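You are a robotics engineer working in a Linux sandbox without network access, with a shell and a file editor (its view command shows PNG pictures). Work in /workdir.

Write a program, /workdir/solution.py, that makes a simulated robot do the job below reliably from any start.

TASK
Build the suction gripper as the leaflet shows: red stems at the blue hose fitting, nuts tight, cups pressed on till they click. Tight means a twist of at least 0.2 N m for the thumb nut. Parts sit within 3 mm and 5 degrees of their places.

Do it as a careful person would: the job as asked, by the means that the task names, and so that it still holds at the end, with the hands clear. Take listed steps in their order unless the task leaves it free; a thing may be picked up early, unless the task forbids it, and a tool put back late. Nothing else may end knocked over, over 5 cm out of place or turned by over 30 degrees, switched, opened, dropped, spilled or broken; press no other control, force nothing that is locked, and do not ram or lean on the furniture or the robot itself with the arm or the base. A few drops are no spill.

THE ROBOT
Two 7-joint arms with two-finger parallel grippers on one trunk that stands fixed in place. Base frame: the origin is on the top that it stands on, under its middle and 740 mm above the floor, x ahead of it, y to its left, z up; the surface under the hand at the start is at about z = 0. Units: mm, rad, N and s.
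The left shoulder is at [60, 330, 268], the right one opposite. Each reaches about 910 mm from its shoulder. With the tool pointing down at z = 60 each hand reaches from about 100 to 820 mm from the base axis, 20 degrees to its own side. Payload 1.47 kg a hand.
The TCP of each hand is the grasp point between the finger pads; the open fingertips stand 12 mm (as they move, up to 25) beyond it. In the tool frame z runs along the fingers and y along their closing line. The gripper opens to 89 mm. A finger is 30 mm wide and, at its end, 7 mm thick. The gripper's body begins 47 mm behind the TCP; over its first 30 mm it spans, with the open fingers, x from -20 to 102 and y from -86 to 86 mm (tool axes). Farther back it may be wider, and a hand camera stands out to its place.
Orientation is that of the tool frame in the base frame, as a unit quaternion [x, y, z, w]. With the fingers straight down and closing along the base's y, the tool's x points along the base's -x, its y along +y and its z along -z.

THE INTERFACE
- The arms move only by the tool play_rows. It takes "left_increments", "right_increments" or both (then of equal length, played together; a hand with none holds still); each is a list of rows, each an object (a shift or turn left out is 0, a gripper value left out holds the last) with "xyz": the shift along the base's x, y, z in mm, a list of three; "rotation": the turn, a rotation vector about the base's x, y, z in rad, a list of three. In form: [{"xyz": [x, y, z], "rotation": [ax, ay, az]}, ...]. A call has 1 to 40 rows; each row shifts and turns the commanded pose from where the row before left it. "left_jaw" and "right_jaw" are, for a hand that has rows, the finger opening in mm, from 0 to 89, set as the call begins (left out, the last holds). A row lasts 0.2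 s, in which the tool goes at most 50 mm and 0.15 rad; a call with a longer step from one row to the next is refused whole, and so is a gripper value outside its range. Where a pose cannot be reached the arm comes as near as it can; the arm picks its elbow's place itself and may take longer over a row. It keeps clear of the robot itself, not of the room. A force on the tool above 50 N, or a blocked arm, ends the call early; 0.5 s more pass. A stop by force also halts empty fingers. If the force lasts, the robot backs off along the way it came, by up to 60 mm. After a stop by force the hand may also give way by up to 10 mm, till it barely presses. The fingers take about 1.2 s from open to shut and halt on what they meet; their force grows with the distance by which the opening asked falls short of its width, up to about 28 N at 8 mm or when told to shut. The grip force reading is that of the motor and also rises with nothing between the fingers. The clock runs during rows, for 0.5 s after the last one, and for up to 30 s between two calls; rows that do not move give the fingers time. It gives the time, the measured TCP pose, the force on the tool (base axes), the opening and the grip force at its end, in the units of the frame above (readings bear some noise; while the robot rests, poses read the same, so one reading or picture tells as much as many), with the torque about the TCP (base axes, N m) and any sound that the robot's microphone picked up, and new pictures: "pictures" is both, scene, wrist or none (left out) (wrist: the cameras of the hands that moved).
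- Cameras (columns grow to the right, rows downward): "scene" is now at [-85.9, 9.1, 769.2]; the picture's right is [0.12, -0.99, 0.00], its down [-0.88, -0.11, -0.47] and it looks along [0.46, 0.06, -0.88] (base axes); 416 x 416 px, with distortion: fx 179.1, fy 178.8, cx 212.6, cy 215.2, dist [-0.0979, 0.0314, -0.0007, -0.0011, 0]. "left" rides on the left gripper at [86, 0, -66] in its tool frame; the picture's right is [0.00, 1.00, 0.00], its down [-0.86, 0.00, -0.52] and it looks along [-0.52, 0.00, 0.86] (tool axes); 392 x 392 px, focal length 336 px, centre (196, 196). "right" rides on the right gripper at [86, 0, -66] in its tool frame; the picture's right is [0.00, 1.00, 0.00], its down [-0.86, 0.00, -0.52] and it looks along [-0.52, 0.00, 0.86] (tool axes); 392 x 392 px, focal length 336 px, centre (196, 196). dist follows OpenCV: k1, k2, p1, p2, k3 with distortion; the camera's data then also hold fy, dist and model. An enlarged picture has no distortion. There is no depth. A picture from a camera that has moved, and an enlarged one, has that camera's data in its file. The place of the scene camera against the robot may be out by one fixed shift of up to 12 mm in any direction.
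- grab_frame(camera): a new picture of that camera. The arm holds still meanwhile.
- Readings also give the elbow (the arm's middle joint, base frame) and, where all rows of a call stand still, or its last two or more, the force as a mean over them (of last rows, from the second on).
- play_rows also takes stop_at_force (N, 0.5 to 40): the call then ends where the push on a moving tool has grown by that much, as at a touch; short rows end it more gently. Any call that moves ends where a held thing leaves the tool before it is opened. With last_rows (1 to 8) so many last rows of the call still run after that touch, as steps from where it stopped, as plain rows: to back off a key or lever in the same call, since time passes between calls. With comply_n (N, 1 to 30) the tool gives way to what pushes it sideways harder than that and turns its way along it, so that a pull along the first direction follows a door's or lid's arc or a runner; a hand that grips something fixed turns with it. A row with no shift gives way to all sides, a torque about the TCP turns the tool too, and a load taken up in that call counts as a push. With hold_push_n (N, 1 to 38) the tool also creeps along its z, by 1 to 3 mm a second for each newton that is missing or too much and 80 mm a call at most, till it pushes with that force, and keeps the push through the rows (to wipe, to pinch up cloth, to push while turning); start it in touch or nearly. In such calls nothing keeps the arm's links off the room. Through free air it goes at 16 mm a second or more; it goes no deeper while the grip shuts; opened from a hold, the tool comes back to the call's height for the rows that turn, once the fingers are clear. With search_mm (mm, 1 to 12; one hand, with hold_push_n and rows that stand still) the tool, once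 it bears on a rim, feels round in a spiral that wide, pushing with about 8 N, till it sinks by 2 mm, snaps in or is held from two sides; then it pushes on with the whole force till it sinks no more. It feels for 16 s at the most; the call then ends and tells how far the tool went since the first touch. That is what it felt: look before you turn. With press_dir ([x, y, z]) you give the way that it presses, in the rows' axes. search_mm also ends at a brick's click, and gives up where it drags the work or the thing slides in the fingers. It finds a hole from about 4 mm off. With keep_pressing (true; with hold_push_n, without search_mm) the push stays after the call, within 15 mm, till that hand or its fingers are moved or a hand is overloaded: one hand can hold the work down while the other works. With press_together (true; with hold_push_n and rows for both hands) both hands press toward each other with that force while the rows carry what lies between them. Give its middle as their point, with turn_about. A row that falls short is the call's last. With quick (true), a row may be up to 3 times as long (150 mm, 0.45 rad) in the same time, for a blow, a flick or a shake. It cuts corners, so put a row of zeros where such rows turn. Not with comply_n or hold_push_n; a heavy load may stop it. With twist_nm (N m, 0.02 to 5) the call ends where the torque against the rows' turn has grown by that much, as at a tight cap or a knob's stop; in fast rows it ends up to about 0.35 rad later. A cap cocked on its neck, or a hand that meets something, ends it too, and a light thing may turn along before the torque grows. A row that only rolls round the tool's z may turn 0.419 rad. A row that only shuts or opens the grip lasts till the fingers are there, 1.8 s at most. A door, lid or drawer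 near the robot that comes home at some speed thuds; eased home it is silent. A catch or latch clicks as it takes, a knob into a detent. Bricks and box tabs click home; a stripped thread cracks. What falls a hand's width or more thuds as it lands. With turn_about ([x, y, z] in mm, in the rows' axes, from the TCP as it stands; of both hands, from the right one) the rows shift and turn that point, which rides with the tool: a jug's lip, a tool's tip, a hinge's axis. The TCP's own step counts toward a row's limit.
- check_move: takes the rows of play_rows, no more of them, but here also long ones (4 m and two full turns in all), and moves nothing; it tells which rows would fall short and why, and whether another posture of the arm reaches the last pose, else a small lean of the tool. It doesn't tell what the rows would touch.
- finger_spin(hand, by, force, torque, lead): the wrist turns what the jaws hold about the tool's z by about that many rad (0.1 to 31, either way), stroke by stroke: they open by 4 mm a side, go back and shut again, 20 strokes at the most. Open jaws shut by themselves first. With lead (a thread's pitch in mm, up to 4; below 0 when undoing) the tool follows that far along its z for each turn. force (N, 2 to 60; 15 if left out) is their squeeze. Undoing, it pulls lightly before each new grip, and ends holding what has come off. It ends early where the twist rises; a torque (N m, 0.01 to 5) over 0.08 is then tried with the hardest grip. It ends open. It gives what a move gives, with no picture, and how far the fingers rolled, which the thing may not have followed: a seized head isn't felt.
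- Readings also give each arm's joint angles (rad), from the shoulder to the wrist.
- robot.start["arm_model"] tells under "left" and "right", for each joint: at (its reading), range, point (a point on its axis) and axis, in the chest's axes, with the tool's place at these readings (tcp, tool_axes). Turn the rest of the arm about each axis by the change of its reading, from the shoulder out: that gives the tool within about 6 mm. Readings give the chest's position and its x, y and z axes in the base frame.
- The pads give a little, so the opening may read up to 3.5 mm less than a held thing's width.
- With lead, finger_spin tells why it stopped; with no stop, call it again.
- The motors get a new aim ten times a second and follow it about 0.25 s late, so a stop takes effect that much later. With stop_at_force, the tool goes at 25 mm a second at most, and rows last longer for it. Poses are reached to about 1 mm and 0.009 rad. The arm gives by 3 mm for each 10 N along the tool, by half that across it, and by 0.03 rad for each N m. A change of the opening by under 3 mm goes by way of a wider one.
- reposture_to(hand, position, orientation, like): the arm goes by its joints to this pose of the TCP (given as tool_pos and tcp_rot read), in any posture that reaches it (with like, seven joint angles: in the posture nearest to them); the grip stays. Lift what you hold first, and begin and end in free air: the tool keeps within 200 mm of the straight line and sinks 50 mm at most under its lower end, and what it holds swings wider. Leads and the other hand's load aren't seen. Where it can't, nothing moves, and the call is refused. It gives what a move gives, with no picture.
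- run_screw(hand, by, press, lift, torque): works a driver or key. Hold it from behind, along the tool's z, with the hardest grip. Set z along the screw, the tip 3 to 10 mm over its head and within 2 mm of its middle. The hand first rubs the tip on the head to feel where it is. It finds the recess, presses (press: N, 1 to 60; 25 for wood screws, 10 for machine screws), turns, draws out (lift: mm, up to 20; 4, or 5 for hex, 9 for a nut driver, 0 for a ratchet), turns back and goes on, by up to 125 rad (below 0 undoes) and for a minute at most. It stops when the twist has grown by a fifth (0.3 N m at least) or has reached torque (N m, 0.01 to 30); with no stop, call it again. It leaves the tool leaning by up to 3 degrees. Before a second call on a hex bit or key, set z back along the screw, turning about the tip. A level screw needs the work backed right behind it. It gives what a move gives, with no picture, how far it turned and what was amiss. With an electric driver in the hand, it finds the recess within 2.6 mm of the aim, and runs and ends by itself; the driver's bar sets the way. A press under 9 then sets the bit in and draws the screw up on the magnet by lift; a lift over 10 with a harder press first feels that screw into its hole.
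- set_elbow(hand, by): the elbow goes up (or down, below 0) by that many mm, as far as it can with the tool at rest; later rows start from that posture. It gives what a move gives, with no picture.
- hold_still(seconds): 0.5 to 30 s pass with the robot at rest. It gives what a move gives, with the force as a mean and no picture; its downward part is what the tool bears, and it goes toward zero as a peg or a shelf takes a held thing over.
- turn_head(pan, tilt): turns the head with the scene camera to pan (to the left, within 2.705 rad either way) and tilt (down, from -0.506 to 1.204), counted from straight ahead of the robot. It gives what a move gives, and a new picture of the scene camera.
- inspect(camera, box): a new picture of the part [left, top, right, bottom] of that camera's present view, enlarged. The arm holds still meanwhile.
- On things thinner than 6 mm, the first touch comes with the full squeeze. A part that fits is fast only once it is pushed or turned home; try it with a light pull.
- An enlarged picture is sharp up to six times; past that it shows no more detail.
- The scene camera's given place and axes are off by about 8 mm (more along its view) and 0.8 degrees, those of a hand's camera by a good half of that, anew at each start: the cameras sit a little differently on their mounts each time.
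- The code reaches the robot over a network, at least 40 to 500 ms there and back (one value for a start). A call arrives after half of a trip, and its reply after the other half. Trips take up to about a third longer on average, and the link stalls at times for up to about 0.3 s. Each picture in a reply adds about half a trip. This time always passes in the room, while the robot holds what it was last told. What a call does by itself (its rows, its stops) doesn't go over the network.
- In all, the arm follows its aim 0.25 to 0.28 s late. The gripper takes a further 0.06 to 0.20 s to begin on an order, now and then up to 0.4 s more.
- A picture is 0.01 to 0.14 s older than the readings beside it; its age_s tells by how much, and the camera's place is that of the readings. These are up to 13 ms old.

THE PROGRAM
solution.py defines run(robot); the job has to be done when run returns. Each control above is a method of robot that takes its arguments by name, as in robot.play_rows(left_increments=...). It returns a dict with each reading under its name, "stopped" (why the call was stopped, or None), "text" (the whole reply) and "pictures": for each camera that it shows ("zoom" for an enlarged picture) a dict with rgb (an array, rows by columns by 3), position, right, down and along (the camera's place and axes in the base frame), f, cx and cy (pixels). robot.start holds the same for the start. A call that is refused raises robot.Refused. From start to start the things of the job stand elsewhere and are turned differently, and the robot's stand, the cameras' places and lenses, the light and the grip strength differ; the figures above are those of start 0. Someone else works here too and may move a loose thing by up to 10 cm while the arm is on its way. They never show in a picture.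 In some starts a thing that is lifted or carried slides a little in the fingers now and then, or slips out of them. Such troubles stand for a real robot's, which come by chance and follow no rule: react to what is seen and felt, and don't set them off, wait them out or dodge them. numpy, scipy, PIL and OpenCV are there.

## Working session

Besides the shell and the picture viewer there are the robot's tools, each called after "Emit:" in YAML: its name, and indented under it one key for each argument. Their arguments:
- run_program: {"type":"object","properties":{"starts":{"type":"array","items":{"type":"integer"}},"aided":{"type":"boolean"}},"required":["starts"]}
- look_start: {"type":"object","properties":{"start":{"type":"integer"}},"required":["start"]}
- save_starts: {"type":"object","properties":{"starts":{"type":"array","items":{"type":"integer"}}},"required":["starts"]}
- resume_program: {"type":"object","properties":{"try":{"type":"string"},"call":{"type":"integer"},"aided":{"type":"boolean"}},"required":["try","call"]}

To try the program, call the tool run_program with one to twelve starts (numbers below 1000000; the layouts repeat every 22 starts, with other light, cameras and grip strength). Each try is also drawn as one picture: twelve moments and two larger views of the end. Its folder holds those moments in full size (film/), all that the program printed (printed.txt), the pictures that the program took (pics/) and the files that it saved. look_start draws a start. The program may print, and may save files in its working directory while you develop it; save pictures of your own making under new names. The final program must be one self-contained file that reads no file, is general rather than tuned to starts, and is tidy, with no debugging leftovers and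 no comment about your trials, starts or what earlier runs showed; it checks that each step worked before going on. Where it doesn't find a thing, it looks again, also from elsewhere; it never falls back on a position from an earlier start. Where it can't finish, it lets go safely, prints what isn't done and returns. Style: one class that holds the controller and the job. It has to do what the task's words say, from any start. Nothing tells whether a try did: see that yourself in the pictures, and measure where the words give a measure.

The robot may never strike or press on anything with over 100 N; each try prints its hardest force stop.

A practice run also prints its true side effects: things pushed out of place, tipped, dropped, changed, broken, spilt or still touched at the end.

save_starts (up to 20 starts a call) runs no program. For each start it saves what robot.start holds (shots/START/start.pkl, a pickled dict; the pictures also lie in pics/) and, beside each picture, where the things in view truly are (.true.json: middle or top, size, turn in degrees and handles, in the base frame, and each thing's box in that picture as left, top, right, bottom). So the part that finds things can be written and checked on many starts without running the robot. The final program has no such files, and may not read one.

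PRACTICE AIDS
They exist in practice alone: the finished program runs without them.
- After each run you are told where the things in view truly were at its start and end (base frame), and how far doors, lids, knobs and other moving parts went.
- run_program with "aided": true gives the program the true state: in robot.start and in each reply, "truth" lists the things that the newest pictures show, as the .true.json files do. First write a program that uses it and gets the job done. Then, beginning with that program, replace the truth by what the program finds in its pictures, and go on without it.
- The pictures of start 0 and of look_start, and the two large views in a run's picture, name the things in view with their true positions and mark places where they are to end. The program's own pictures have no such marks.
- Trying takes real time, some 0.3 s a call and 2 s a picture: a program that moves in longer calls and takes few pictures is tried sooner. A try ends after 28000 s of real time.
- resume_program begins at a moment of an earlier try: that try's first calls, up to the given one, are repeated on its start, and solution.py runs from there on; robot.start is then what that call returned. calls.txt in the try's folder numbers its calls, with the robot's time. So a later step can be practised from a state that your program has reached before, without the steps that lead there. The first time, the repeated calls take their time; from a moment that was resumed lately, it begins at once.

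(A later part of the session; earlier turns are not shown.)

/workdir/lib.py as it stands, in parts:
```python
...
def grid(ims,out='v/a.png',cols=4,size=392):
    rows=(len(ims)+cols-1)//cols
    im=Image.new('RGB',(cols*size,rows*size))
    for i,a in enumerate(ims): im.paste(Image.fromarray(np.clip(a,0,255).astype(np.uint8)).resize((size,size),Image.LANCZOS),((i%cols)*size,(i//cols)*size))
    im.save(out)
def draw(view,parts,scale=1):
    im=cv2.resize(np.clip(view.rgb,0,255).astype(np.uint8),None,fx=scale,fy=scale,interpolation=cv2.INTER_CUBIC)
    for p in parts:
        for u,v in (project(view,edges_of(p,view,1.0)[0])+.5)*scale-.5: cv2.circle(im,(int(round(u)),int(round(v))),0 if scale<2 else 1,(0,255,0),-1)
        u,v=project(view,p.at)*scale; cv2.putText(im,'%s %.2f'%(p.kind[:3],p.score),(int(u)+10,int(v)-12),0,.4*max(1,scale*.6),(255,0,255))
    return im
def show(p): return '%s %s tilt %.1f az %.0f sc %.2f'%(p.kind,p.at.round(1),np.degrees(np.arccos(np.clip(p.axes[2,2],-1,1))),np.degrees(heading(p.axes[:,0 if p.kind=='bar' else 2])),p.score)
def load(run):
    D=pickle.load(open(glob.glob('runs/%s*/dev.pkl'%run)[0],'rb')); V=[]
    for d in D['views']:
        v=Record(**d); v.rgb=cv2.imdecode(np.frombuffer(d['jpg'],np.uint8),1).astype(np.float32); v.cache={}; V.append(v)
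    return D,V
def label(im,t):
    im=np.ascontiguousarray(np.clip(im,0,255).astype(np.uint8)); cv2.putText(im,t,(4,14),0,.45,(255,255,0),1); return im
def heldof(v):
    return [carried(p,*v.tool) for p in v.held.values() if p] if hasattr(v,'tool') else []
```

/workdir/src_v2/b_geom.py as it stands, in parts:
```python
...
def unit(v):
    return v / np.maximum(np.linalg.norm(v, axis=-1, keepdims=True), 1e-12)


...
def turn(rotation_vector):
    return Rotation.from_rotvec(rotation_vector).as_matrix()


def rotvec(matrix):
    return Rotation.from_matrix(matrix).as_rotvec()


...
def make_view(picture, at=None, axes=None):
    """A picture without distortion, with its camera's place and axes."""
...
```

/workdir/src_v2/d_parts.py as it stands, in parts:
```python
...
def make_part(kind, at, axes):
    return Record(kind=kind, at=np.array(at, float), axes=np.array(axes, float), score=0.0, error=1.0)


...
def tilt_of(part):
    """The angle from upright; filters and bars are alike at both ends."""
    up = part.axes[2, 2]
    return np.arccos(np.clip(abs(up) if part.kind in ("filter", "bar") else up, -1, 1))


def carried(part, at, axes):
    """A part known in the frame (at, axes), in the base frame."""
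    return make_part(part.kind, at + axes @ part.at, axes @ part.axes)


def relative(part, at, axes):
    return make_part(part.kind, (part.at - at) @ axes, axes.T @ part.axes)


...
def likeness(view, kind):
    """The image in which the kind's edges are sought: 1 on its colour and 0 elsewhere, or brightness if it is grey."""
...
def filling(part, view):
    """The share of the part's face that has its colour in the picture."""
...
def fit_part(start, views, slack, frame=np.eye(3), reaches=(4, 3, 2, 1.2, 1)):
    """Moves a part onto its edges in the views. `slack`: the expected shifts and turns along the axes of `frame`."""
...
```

View /workdir/v/a.png

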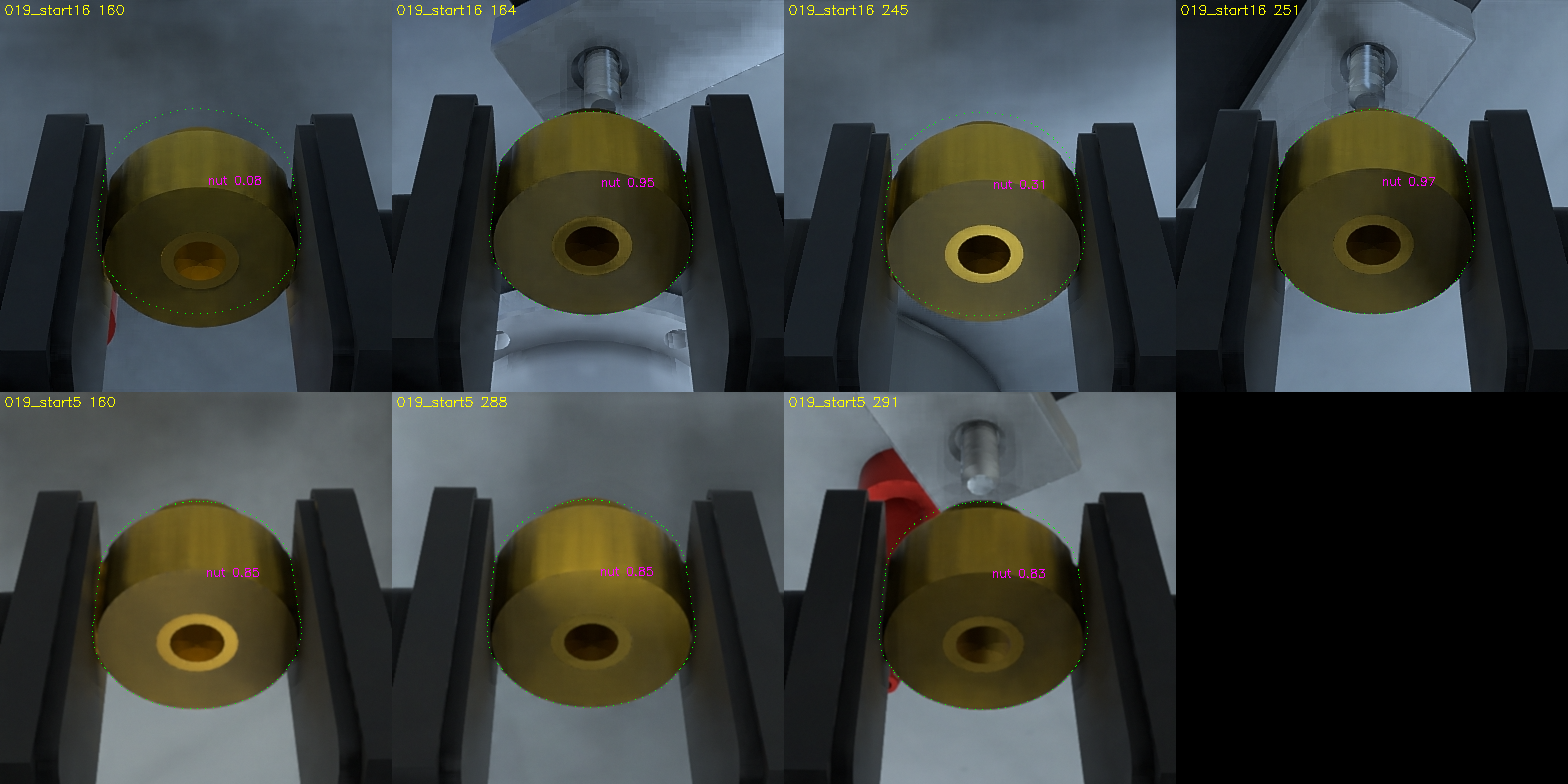

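```bash
cd /workdir && cat > /tmp/q.py <<'E'
exec(open('lib.py').read())
for f in sorted(glob.glob('runs/01[569]_start*/dev.pkl')):
    D=pickle.load(open(f,'rb')); m=D['m']; seen={}
    for v in D['views']:
        for o in v['truth'] or []:
            if o['name'] in('thumb nut','suction cup','long stem','short stem') and o['centre'][2] in (81,101,119,82,73):
                q=(np.array(o['centre'])-[*m[:2],0])@turn(UP*m[2])
                if abs(abs(q[1])-30)<3: seen[(o['name'],np.sign(q[0]),np.sign(q[1]))]=q[:2]
    out=[]
    for nm in ('thumb nut','suction cup'):
        P=np.array([q for k,q in seen.items() if k[0]==nm])
        if len(P)==4: out.append((nm,np.abs(P).mean(0).round(2),P.mean(0).round(2)))
    # tool mismatch
    J={j[0]:j for j in D['joints']}; d=[]
    for v in D['views']:
        if 'tool' in v and v['n']-1 in J:
            j=J[v['n']-1]; d.append(min(np.linalg.norm(v['tool'][0]-j[k][0]) for k in (2,3)))
    print(f,out,'mismatch',np.percentile(d,[10,50,90,100]).round(1))
E
python /tmp/q.py
```

```text
Traceback (most recent call last):
  File "/tmp/q.py", line 14, in <module>
    J={j[0]:j for j in D['joints']}; d=[]
                       ~^^^^^^^^^^
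KeyError: 'joints'
```

```bash
cd /workdir && sed -i "s/D\['joints'\]/D.get('joints',[])/; s/np.percentile(d,/np.percentile(d or [0],/" /tmp/q.py && python /tmp/q.py
```

```text
runs/015_start0/dev.pkl [('thumb nut', array([94., 30.]), array([-0.35, -0.25]))] mismatch [0. 0. 0. 0.]
runs/015_start1/dev.pkl [] mismatch [0. 0. 0. 0.]
runs/015_start10/dev.pkl [('thumb nut', array([94., 30.]), array([-0.02,  0.09]))] mismatch [0. 0. 0. 0.]
runs/015_start11/dev.pkl [] mismatch [0. 0. 0. 0.]
runs/015_start2/dev.pkl [] mismatch [0. 0. 0. 0.]
runs/015_start3/dev.pkl [] mismatch [0. 0. 0. 0.]
runs/015_start4/dev.pkl [] mismatch [0. 0. 0. 0.]
runs/015_start5/dev.pkl [] mismatch [0. 0. 0. 0.]
runs/015_start6/dev.pkl [('thumb nut', array([94., 30.]), array([0.15, 0.09])), ('suction cup', array([36., 30.]), array([0.15, 0.09]))] mismatch [0. 0. 0. 0.]
runs/015_start7/dev.pkl [] mismatch [0. 0. 0. 0.]
runs/015_start8/dev.pkl [('thumb nut', array([94., 30.]), array([-0.07, -0.13])), ('suction cup', array([36., 30.]), array([-0.07, -0.13]))] mismatch [0. 0. 0. 0.]
runs/015_start9/dev.pkl [] mismatch [0. 0. 0. 0.]
runs/016_start3/dev.pkl [] mismatch [0.5 0.6 1.  1. ]
runs/016_start5/dev.pkl [] mismatch [0.3 0.6 1.  1.5]
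runs/016_start7/dev.pkl [('suction cup', array([36.5 , 29.75]), array([-0.67, -0.93]))] mismatch [0.3 0.8 1.2 1.7]
runs/016_start9/dev.pkl [('suction cup', array([35.75, 29.75]), array([-0.37, -0.24]))] mismatch [0.3 0.6 0.9 1.5]
runs/019_start12/dev.pkl [] mismatch [0.4 0.5 0.6 0.7]
runs/019_start16/dev.pkl [] mismatch [1.  2.2 3.  3.5]
runs/019_start3/dev.pkl [] mismatch [0.6 0.8 1.4 1.6]
runs/019_start5/dev.pkl [] mismatch [0.2 0.5 0.8 1.1]
```

```bash
cd /workdir && cat > /tmp/q.py <<'E'
exec(open('lib.py').read())
import os
for n in sorted(int(x) for x in os.listdir('shots') if x.isdigit()):
    S=pickle.load(open('shots/%d/start.pkl'%n,'rb')); out=[]
    for h in SHOULDER:
        p=S['pictures'][h]; v=make_view(p); at=np.array(S[h+'_tool_pos']); ax=Rotation.from_quat(S[h+'_tcp_rot']).as_matrix()
        out+=[(v.at-at)@ax-CAMERA_AT, np.degrees(rotvec(ax.T@v.axes@CAMERA_AXES.T)),round(p['f'],1)]
    print(n,*out)
for run in ('019_start16','019_start5','019_start3'):
  D=pickle.load(open('runs/%s/dev.pkl'%run,'rb')); st=pickle.loads(list(D['states'].values())[-1])
  for h in SHOULDER:
    print(run,h,'mount',st['mount'][h][0]-CAMERA_AT,np.degrees(rotvec(st['mount'][h][1]@CAMERA_AXES.T)))
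    for read,stated in st['pairs'][h]: print('   ',read[0],'d base',read[0]-stated[0],'d tool',(read[0]-stated[0])@read[1],'rot',np.degrees(rotvec(read[1]@stated[1].T)),'tool',np.degrees(rotvec(stated[1].T@read[1])))
E
python /tmp/q.py
```

```text
0 [-0.1  0.   0. ] [-0.04  0.09 -0.1 ] 336.4 [ 2.1 -0.5 -0.8] [-0.05  0.09 -0.08] 336.4
1 [ 0.3   0.67 -0.1 ] [0.05 0.01 0.15] 336.4 [ 0.2 -1.5 -0.5] [0.02 0.03 0.08] 336.4
2 [-0.1  0.3  0. ] [ 0.03  0.03 -0.05] 336.4 [ 2.  -1.4 -0.7] [ 0.04  0.04 -0.06] 336.4
3 [ 0.8 -0.7  0. ] [-0.11  0.05  0.11] 336.4 [ 0.2  1.9 -0.7] [-0.11  0.1   0.09] 336.4
4 [ 1.17 -0.73 -0.37] [ 0.07 -0.01 -0.02] 336.4 [-0.4  1.2 -0.6] [ 0.04 -0.04 -0.05] 336.4
5 [-0.2  0.7 -0.1] [ 0.03 -0.04 -0.05] 336.4 [ 1.  -2.  -0.6] [ 0.02 -0.06 -0.06] 336.4
6 [0.1 0.7 0.1] [-0.02 -0.02 -0.1 ] 336.4 [ 0.8 -1.4 -0.7] [-0.03 -0.06 -0.06] 336.4
7 [ 1.2 -0.2 -0.3] [ 0.08 -0.02  0.06] 336.4 [-0.7  0.9 -0.4] [0.08 0.02 0.04] 336.4
8 [-0.2 -0.6  0.1] [-0.02 -0.05 -0.08] 336.4 [ 1.5  0.9 -0.7] [-0.03 -0.05 -0.06] 336.4
9 [ 1.1 -0.4 -0.1] [-0.   -0.02  0.05] 336.4 [-0.5  2.  -0.9] [-0.03 -0.04  0.05] 336.4
10 [ 0.1  -0.13 -0.2 ] [-0.01  0.01  0.01] 336.4 [ 1.8 -0.2 -0.6] [-0.02 -0.01 -0.09] 336.4
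11 [-0.1 -0.8  0. ] [ 0.07 -0.02  0.01] 336.4 [ 2.2   1.18 -0.6 ] [ 0.07 -0.02  0.12] 336.4
12 [0.87 0.4  0.13] [ 0.   -0.02 -0.07] 336.4 [-1.3 -1.1 -0.7] [ 0.05 -0.   -0.01] 336.4
13 [ 1.   0.6 -0.2] [-0.01 -0.03 -0.07] 336.4 [-1.1 -0.7 -0.7] [-0.01 -0.03 -0.08] 336.4
14 [-0.5 -0.1  0.1] [ 0.01 -0.02 -0.02] 336.4 [ 2.7 -0.2 -0.7] [-0.04  0.03 -0.05] 336.4
15 [-0.2  0.3  0. ] [-0.06 -0.03 -0.03] 336.4 [ 1.9 -1.8 -0.8] [-0.07 -0.02 -0.05] 336.4
16 [3.8 0.4 1.2] [ 0.01 -0.06  0.05] 336.4 [-1.1 -0.5 -0.7] [ 0.01 -0.05  0.05] 336.4
17 [1.3  0.07 0.  ] [0.05 0.   0.13] 336.4 [-1.   0.7 -0.5] [0.08 0.04 0.02] 336.4
18 [ 0.1  0.5 -0.2] [ 0.16  0.07 -0.05] 336.4 [ 1.1 -1.4 -0.8] [ 0.15  0.05 -0.06] 336.4
19 [ 0.1  0.5 -0.2] [-0.05  0.02 -0.  ] 336.4 [ 0.9 -1.6 -0.7] [-0.02  0.03 -0.  ] 336.4
019_start16 left mount [-5.08 -0.74 -6.13] [-0.15 -0.05 -0.1 ]
    [250.7 140.8 264.2] d base [-0.12 -3.28  1.56] d tool [-3.13  1.01 -1.55] rot [-0.08  0.08  0.08] tool [ 0.05 -0.1  -0.08]
    [251.8  84.8 213.3] d base [-0.44 -2.75  1.39] d tool [-2.64  0.86 -1.4 ] rot [0.03 0.06 0.03] tool [ 0.06 -0.   -0.03]
    [253.2 203.  211.4] d base [-1.47 -2.55  1.29] d tool [-2.87  0.66 -1.29] rot [-0.01  0.03  0.11] tool [ 0.02 -0.03 -0.11]
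    [256.2 143.7 148.4] d base [-2.15 -0.05  1.55] d tool [-2.06  0.61 -1.55] rot [-0.04  0.1   0.09] tool [-0.06 -0.09 -0.09]
    [296.8  95.7 238.7] d base [0.13 2.47 1.01] d tool [-2.4  -0.59 -1.01] rot [-0.03  0.08  0.07] tool [-0.08  0.01 -0.07]
    [254.8 170.7 168.5] d base [2.34 1.6  1.3 ] d tool [-2.74 -0.7  -1.31] rot [0.   0.09 0.05] tool [-0.07  0.06 -0.05]
    [245.6 137.5 248. ] d base [1.4  2.43 0.91] d tool [-2.69 -0.8  -0.91] rot [-0.06  0.08  0.06] tool [-0.06  0.07 -0.06]
019_start16 right mount [-1.12  2.54 -3.06] [-0.06  0.28 -0.71]
    [251.6 137.1 262.2] d base [-1.43  0.75 -0.68] d tool [1.4  0.81 0.68] rot [-0.02  0.1   0.05] tool [ 0.02  0.11 -0.05]
    [251.4  76.  212.5] d base [-1.67  0.77 -0.74] d tool [1.67 0.75 0.74] rot [0.02 0.12 0.17] tool [-0.02  0.12 -0.17]
    [251.4 135.4 148.9] d base [-1.61  0.31 -0.7 ] d tool [ 0.5  -1.56  0.7 ] rot [-0.02  0.07  0.15] tool [ 0.07 -0.01 -0.15]
    [286.5 100.9 239.2] d base [-2.36  0.26 -0.81] d tool [-1.97 -1.33  0.8 ] rot [-0.02  0.01  0.08] tool [-0.02 -0.01 -0.08]
    [250.8 184.7 167.8] d base [-2.36  1.04 -0.44] d tool [-2.58 -0.08  0.44] rot [-0.01  0.12  0.06] tool [-0.06 -0.11 -0.06]
    [255.3 145.  248.4] d base [-2.1   0.23 -0.77] d tool [-2.02 -0.6   0.77] rot [0.07 0.01 0.17] tool [ 0.07 -0.   -0.17]
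019_start5 left mount [-3.76 -0.16  4.88] [-0.57  0.49  0.02]
    [251.8 139.8 263.1] d base [-0.96 -1.13 -0.15] d tool [-1.39 -0.51  0.15] rot [-0.01 -0.01 -0.07] tool [-0.01 -0.    0.07]
    [248.6  79.1 212.3] d base [-0.75 -0.75  0.27] d tool [-1.01 -0.31 -0.27] rot [-0.02  0.07 -0.03] tool [ 0.06 -0.05  0.03]
    [248.6 199.9 212.7] d base [-1.03 -0.91 -0.05] d tool [-1.37 -0.1   0.05] rot [ 0.01  0.06 -0.09] tool [ 0.05 -0.03  0.09]
    [251.4 140.1 148.5] d base [-1.05 -0.36 -0.19] d tool [-0.91  0.64  0.19] rot [ 0.01  0.14 -0.01] tool [-0.03 -0.13  0.01]
    [290.9 101.1 238.1] d base [-0.41 -0.25 -0.27] d tool [0.16 0.45 0.27] rot [-0.01  0.09  0.04] tool [-0.08 -0.01 -0.04]
    [251.8 181.6 168.6] d base [-0.53 -0.34  0.11] d tool [ 0.6   0.2  -0.11] rot [-0.02  0.08  0.04] tool [-0.05  0.06 -0.04]
    [252.6 141.6 248.9] d base [-0.64 -0.6  -0.05] d tool [0.72 0.5  0.04] rot [0.04 0.13 0.03] tool [-0.13 -0.01 -0.03]
    [254.4  90.2 187.2] d base [-0.83 -0.37 -0.07] d tool [-0.23  0.88  0.08] rot [-0.01  0.06 -0.08] tool [-0.05 -0.03  0.08]
019_start5 right mount [-0.58 -3.47  3.98] [ 0.29  0.04 -0.56]
    [258.7 138.2 262.1] d base [ 0.97  1.7  -0.75] d tool [-1.01  1.67  0.74] rot [-0.02  0.08 -0.03] tool [0.01 0.08 0.03]
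    [253.6  82.9 213.2] d base [ 1.13  1.6  -0.68] d tool [-1.11  1.61  0.69] rot [ 0.02 -0.02 -0.12] tool [-0.02 -0.02  0.12]
    [253.6 144.6 149.3] d base [ 0.8   1.4  -0.84] d tool [1.3  0.95 0.84] rot [ 0.02  0.03 -0.06] tool [0.03 0.03 0.06]
    [294.8  98.  236.7] d base [ 0.27  1.71 -0.4 ] d tool [ 1.01 -1.4   0.41] rot [-0.08  0.05 -0.04] tool [-0.05 -0.08  0.04]
    [252.3 176.  167.8] d base [ 0.17  2.23 -0.81] d tool [-0.69 -2.13  0.81] rot [0.03 0.07 0.05] tool [ 0.   -0.08 -0.05]
    [249.7 135.3 248.6] d base [ 0.53  1.84 -0.7 ] d tool [ 0.86 -1.71  0.7 ] rot [0.09 0.04 0.01] tool [ 0.1  -0.03 -0.01]
019_start3 left mount [4.95 2.39 3.87] [-0.13 -0.32 -0.02]
    [276.4 133.  263.8] d base [0.41 0.24 0.3 ] d tool [ 0.35  0.32 -0.3 ] rot [-0.15 -0.03  0.04] tool [-0.08 -0.13 -0.05]
    [230.8  90.1 212.6] d base [ 0.23  0.09 -0.04] d tool [0.19 0.15 0.04] rot [-0.08 -0.13  0.05] tool [-0.15 -0.01 -0.05]
    [316.4 173.4 212.4] d base [0.29 0.32 0.05] d tool [ 0.43 -0.   -0.05] rot [-0.2  -0.13  0.16] tool [-0.23 -0.06 -0.16]
    [270.1 130.4 148.3] d base [ 0.03  0.43 -0.22] d tool [-0.08 -0.42  0.22] rot [-0.14 -0.1   0.13] tool [-0.11  0.14 -0.13]
    [300.2 164.2 167.4] d base [ 0.56  1.13 -0.36] d tool [-1.24  0.22  0.35] rot [-0.09 -0.09  0.15] tool [ 0.12  0.02 -0.15]
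    [282.6 135.2 248.5] d base [ 0.53  1.07 -0.43] d tool [-1.14 -0.37  0.43] rot [-0.05 -0.14  0.  ] tool [ 0.15  0.03 -0.  ]
    [244.  101.5 188.6] d base [-0.16  0.92 -0.37] d tool [-0.82 -0.45  0.37] rot [-0.2  -0.12  0.06] tool [-0.03  0.23 -0.06]
019_start3 right mount [ 0.18 -2.13 -6.55] [-0.57 -0.12 -0.39]
    [273.1 147.9 264.8] d base [ 0.33 -2.15 -0.33] d tool [-0.32 -2.15  0.33] rot [-0.16 -0.11  0.08] tool [ 0.16 -0.11 -0.08]
    [233.1  88.2 213. ] d base [ 0.39 -2.13 -0.63] d tool [-0.33 -2.14  0.63] rot [-0.16 -0.16  0.05] tool [ 0.16 -0.16 -0.05]
    [316.3 173.4 212.9] d base [ 0.81 -2.3  -0.79] d tool [-2.02 -1.36  0.79] rot [-0.18 -0.15  0.05] tool [ 0.05 -0.23 -0.05]
    [276.6 134.  148.4] d base [ 0.04 -2.53 -0.64] d tool [-2.53 -0.13  0.65] rot [-0.12 -0.06  0.06] tool [-0.06 -0.12 -0.06]
    [277.3  78.2 237.3] d base [-0.36 -2.33 -0.91] d tool [-1.39  1.9   0.9 ] rot [-0.15 -0.06  0.07] tool [-0.17 -0.02 -0.07]
    [306.7 161.3 167.2] d base [-0.25 -1.99 -0.93] d tool [0.72 1.87 0.93] rot [-0.04 -0.13  0.15] tool [ 0.03  0.14 -0.15]
```

```bash
cd /workdir && cat > t_held.py <<'E'
from lib import *
import lib,os
NAME={'dust filter':'filter','long stem':'red stem','short stem':'grey stem','clamp bar':'bar','thumb nut':'nut','suction cup':'cup'}
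if not os.path.exists('/tmp/held.pkl'):
    S=[]
    for f in sorted(glob.glob('runs/01[569]_start*/dev.pkl')):
        run=f.split('/')[1]
        if run=='019_start16': continue
        D=pickle.load(open(f,'rb'))
        for d in D['views']:
            if d['why']!='check_held' or not d['truth']: continue
            v=Record(**d); exp=min(heldof(v),key=lambda p:np.linalg.norm(p.at-v.at),default=None)
            if exp is None: continue
            T=min((o for o in v.truth if NAME.get(o['name'])==exp.kind),key=lambda o:np.linalg.norm(exp.at-o['centre']),default=None)
            if T is None or np.linalg.norm(exp.at-T['centre'])>12: continue
            S.append((run,d,exp,np.array(T['centre']),T['tilt']))
    pickle.dump(S,open('/tmp/held.pkl','wb'))
S=pickle.load(open('/tmp/held.pkl','rb'))
def view(d):
    v=Record(**d); v.rgb=cv2.imdecode(np.frombuffer(d['jpg'],np.uint8),1).astype(np.float32); v.cache={}; return v
if __name__=='__main__':
    R={}
    for run,d,exp,c,t in S:
        if tilt_of(exp)>.1 or exp.kind=='bar': continue
        for pad in (0,3,5,8):
            v=view(d); v.width=v.width-pad
            f=fit_part(exp,[v],(4,.25,4,.005,.01,.005),v.tool[1],(4,3,2,1.2,1))
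            s=unit(c-v.at); e=f.at-c
            R.setdefault((exp.kind,pad),[]).append((e@s,e@np.cross(v.tool[1][:,1],s),f.score))
    for k in sorted(R): print(k,len(R[k]),np.median(R[k],0),np.std(R[k],0))
E
nproc; time python t_held.py
```

```text
2
('cup', 0) 58 [ 1.36 -0.01  0.88] [0.52 0.54 0.04]
('cup', 3) 58 [1.08 0.01 0.86] [0.5  0.54 0.04]
('cup', 5) 58 [1.01 0.01 0.78] [0.51 0.54 0.05]
('cup', 8) 58 [0.93 0.02 0.68] [0.51 0.54 0.06]
('filter', 0) 172 [0.61 0.14 0.97] [0.87 0.41 0.05]
('filter', 3) 172 [0.56 0.13 0.63] [0.84 0.41 0.07]
('filter', 5) 172 [0.44 0.16 0.48] [0.8  0.41 0.11]
('filter', 8) 172 [-0.11  0.27  0.  ] [0.64 0.47 0.1 ]
('grey stem', 0) 37 [0.03 0.03 0.92] [0.41 0.34 0.02]
('grey stem', 3) 37 [0.03 0.05 0.92] [0.41 0.33 0.02]
('grey stem', 5) 37 [0.03 0.05 0.72] [0.4  0.33 0.05]
('grey stem', 8) 37 [0.01 0.05 0.51] [0.44 0.33 0.08]
('nut', 0) 111 [ 2.25 -0.06  0.88] [1.28 0.58 0.09]
('nut', 3) 111 [ 2.02 -0.    0.87] [1.35 0.96 0.09]
('nut', 5) 111 [1.06 0.07 0.81] [1.3  0.97 0.09]
('nut', 8) 111 [0.04 0.16 0.64] [0.96 0.97 0.07]
('red stem', 0) 46 [0.11 0.07 0.5 ] [0.7  0.39 0.13]
('red stem', 3) 46 [0.04 0.04 0.45] [0.89 0.41 0.12]
('red stem', 5) 46 [0.28 0.17 0.39] [0.83 0.43 0.07]
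('red stem', 8) 46 [0.4  0.17 0.4 ] [0.81 0.41 0.08]
real	0m40.043s
user	0m39.917s
sys	0m0.292s
```

```bash
cd /workdir && cat > /tmp/q.py <<'E'
import sys; sys.path.insert(0,'/workdir')
from t_held import *
import re
R={}; logs={}
W=(8,6,4,3,2,1.2,1)
for run,d,exp,c,t in S:
    if run not in logs:
        L=open('runs/%s/log.txt'%run).read().splitlines(); logs[run]={int(l.split()[0]) for l in L if 'take ->' in l}
    first=any(abs(d['n']-n)<=0 for n in logs[run]); v=view(d)
    if not first:
        if prev is None or prev.kind!=exp.kind: continue
        mine=carried(prev,*v.tool)
    else: mine=exp
    fits=[fit_part(exp,[v],(s,.25,s,.005,tt,.005),v.tool[1],r) for s,tt,r in ((0.4, 0.01, (1.5, 1.2, 1)), (4, 0.01, W),(4, 0.2, W))]
    old=fits[np.argmax([f.score-.08*k for k,f in enumerate(fits)])]
    y=v.tool[1][:,1]; fr=np.c_[np.cross(y,UP),y,UP]
    fits=[fit_part(mine,[v],(a,.25,b,.005,tt,.005),fr,r) for (a,b),tt,r in (((.4,.4),.01,(1.5,1.2,1)),((4,.4) if first else (.4,4),.01,W),((4,4),.2,W))]
    k=np.argmax(np.array([f.score for f in fits])-[0,.05,.2]); new=fits[k]; prev=relative(new,*v.tool)
    eo,en=(old.at-c)@fr,(new.at-c)@fr
    R.setdefault((exp.kind,first),[]).append((abs(eo[0]),abs(en[0]),abs(eo[2]),abs(en[2])))
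    if abs(en[0])>1.6 or abs(en[2])>2: print(run,d['n'],exp.kind,first,k,'old',eo,'new',en,[round(f.score,2) for f in fits],'T',t)
for k in sorted(R): print(k,len(R[k]),'mean',np.mean(R[k],0),'p95',np.percentile(R[k],95,axis=0))
E
time python /tmp/q.py
```

```text
015_start6 360 bar True 1 old [ 0.71 -0.08 -0.87] new [ 1.88  0.   -2.17] [0.74, 0.83, 0.87] T 0
015_start6 363 bar False 0 old [ 1.02  0.3  -0.7 ] new [ 2.08  0.36 -1.77] [0.86, 0.87, 0.87] T 0
016_start5 573 filter False 0 old [ 1.03  0.27 -0.52] new [ 2.05  0.25 -0.79] [0.98, 0.98, 0.98] T 2
016_start7 462 bar True 0 old [ 1.68 -0.28 -1.27] new [ 1.68 -0.28 -1.27] [0.86, 0.87, 0.88] T 0
016_start7 761 cup True 0 old [ 1.88 -0.16 -0.63] new [ 1.88 -0.16 -0.63] [0.9, 0.9, 0.9] T 1
016_start7 818 cup True 0 old [ 1.72  0.01 -0.17] new [ 1.72  0.01 -0.17] [0.79, 0.79, 0.81] T 2
016_start9 586 nut True 2 old [-0.83 -0.33 -0.27] new [-1.61 -0.31  0.37] [0.03, 0.04, 0.75] T 4
('bar', False) 19 mean [0.73 0.73 0.57 0.58] p95 [1.17 1.23 0.97 1.17]
('bar', True) 16 mean [0.74 0.81 0.69 0.77] p95 [1.28 1.73 1.43 1.76]
('cup', False) 32 mean [0.69 0.5  0.71 0.52] p95 [1.3  1.04 1.35 1.06]
('cup', True) 32 mean [0.7  0.61 0.83 0.54] p95 [1.57 1.57 1.85 1.22]
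('filter', False) 102 mean [0.49 0.45 0.44 0.36] p95 [1.37 1.27 1.14 0.91]
('filter', True) 88 mean [0.49 0.45 0.45 0.37] p95 [1.35 1.35 1.4  0.9 ]
('grey stem', False) 20 mean [0.35 0.35 0.23 0.23] p95 [1.18 1.19 0.45 0.5 ]
('grey stem', True) 19 mean [0.32 0.32 0.32 0.32] p95 [0.6  0.6  0.68 0.68]
('nut', False) 55 mean [0.69 0.41 0.55 0.34] p95 [2.25 1.05 1.62 0.81]
('nut', True) 56 mean [0.54 0.4  0.46 0.37] p95 [1.61 0.87 1.69 0.77]
('red stem', False) 23 mean [0.52 0.45 0.35 0.31] p95 [0.98 0.9  0.85 0.73]
('red stem', True) 23 mean [0.34 0.34 0.23 0.23] p95 [0.69 0.69 0.66 0.66]
real	0m39.175s
user	0m39.122s
sys	0m0.244s
```

```bash
cd /workdir && cat > /tmp/q.py <<'E'
exec(open('lib.py').read())
D,V=load('019_start5'); ims=[]
p=make_part('nut',[281.1,4.3,9],np.eye(3))
for v in V:
    if 222<=v.n<=235:
        f=fit_part(p,[v],(1.0, 1.0, 0.2, 0.01, 0.01, 0.01), reaches=(2, 1.2, 1)); print(v.n,v.why,show(f),filling(f,v))
        ims.append(label(draw(v,[f]),'%d %s'%(v.n,v.why)))
        if v.why=='take': ims.append(np.dstack([likeness(v,'nut')*255]*3))
grid(ims[:8])
E
python /tmp/q.py
```

```text
227 examine nut [280.9   4.3   9. ] tilt 0.0 az -147 sc 0.74 0.99591935
230 examine nut [281.3   4.2   9. ] tilt 0.0 az -170 sc 0.62 0.86313415
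233 take nut [281.1   4.4   9. ] tilt 0.0 az -139 sc 0.30 0.45790303
234 take nut [281.1   4.4   9. ] tilt 0.0 az -175 sc 0.31 0.46296623
```

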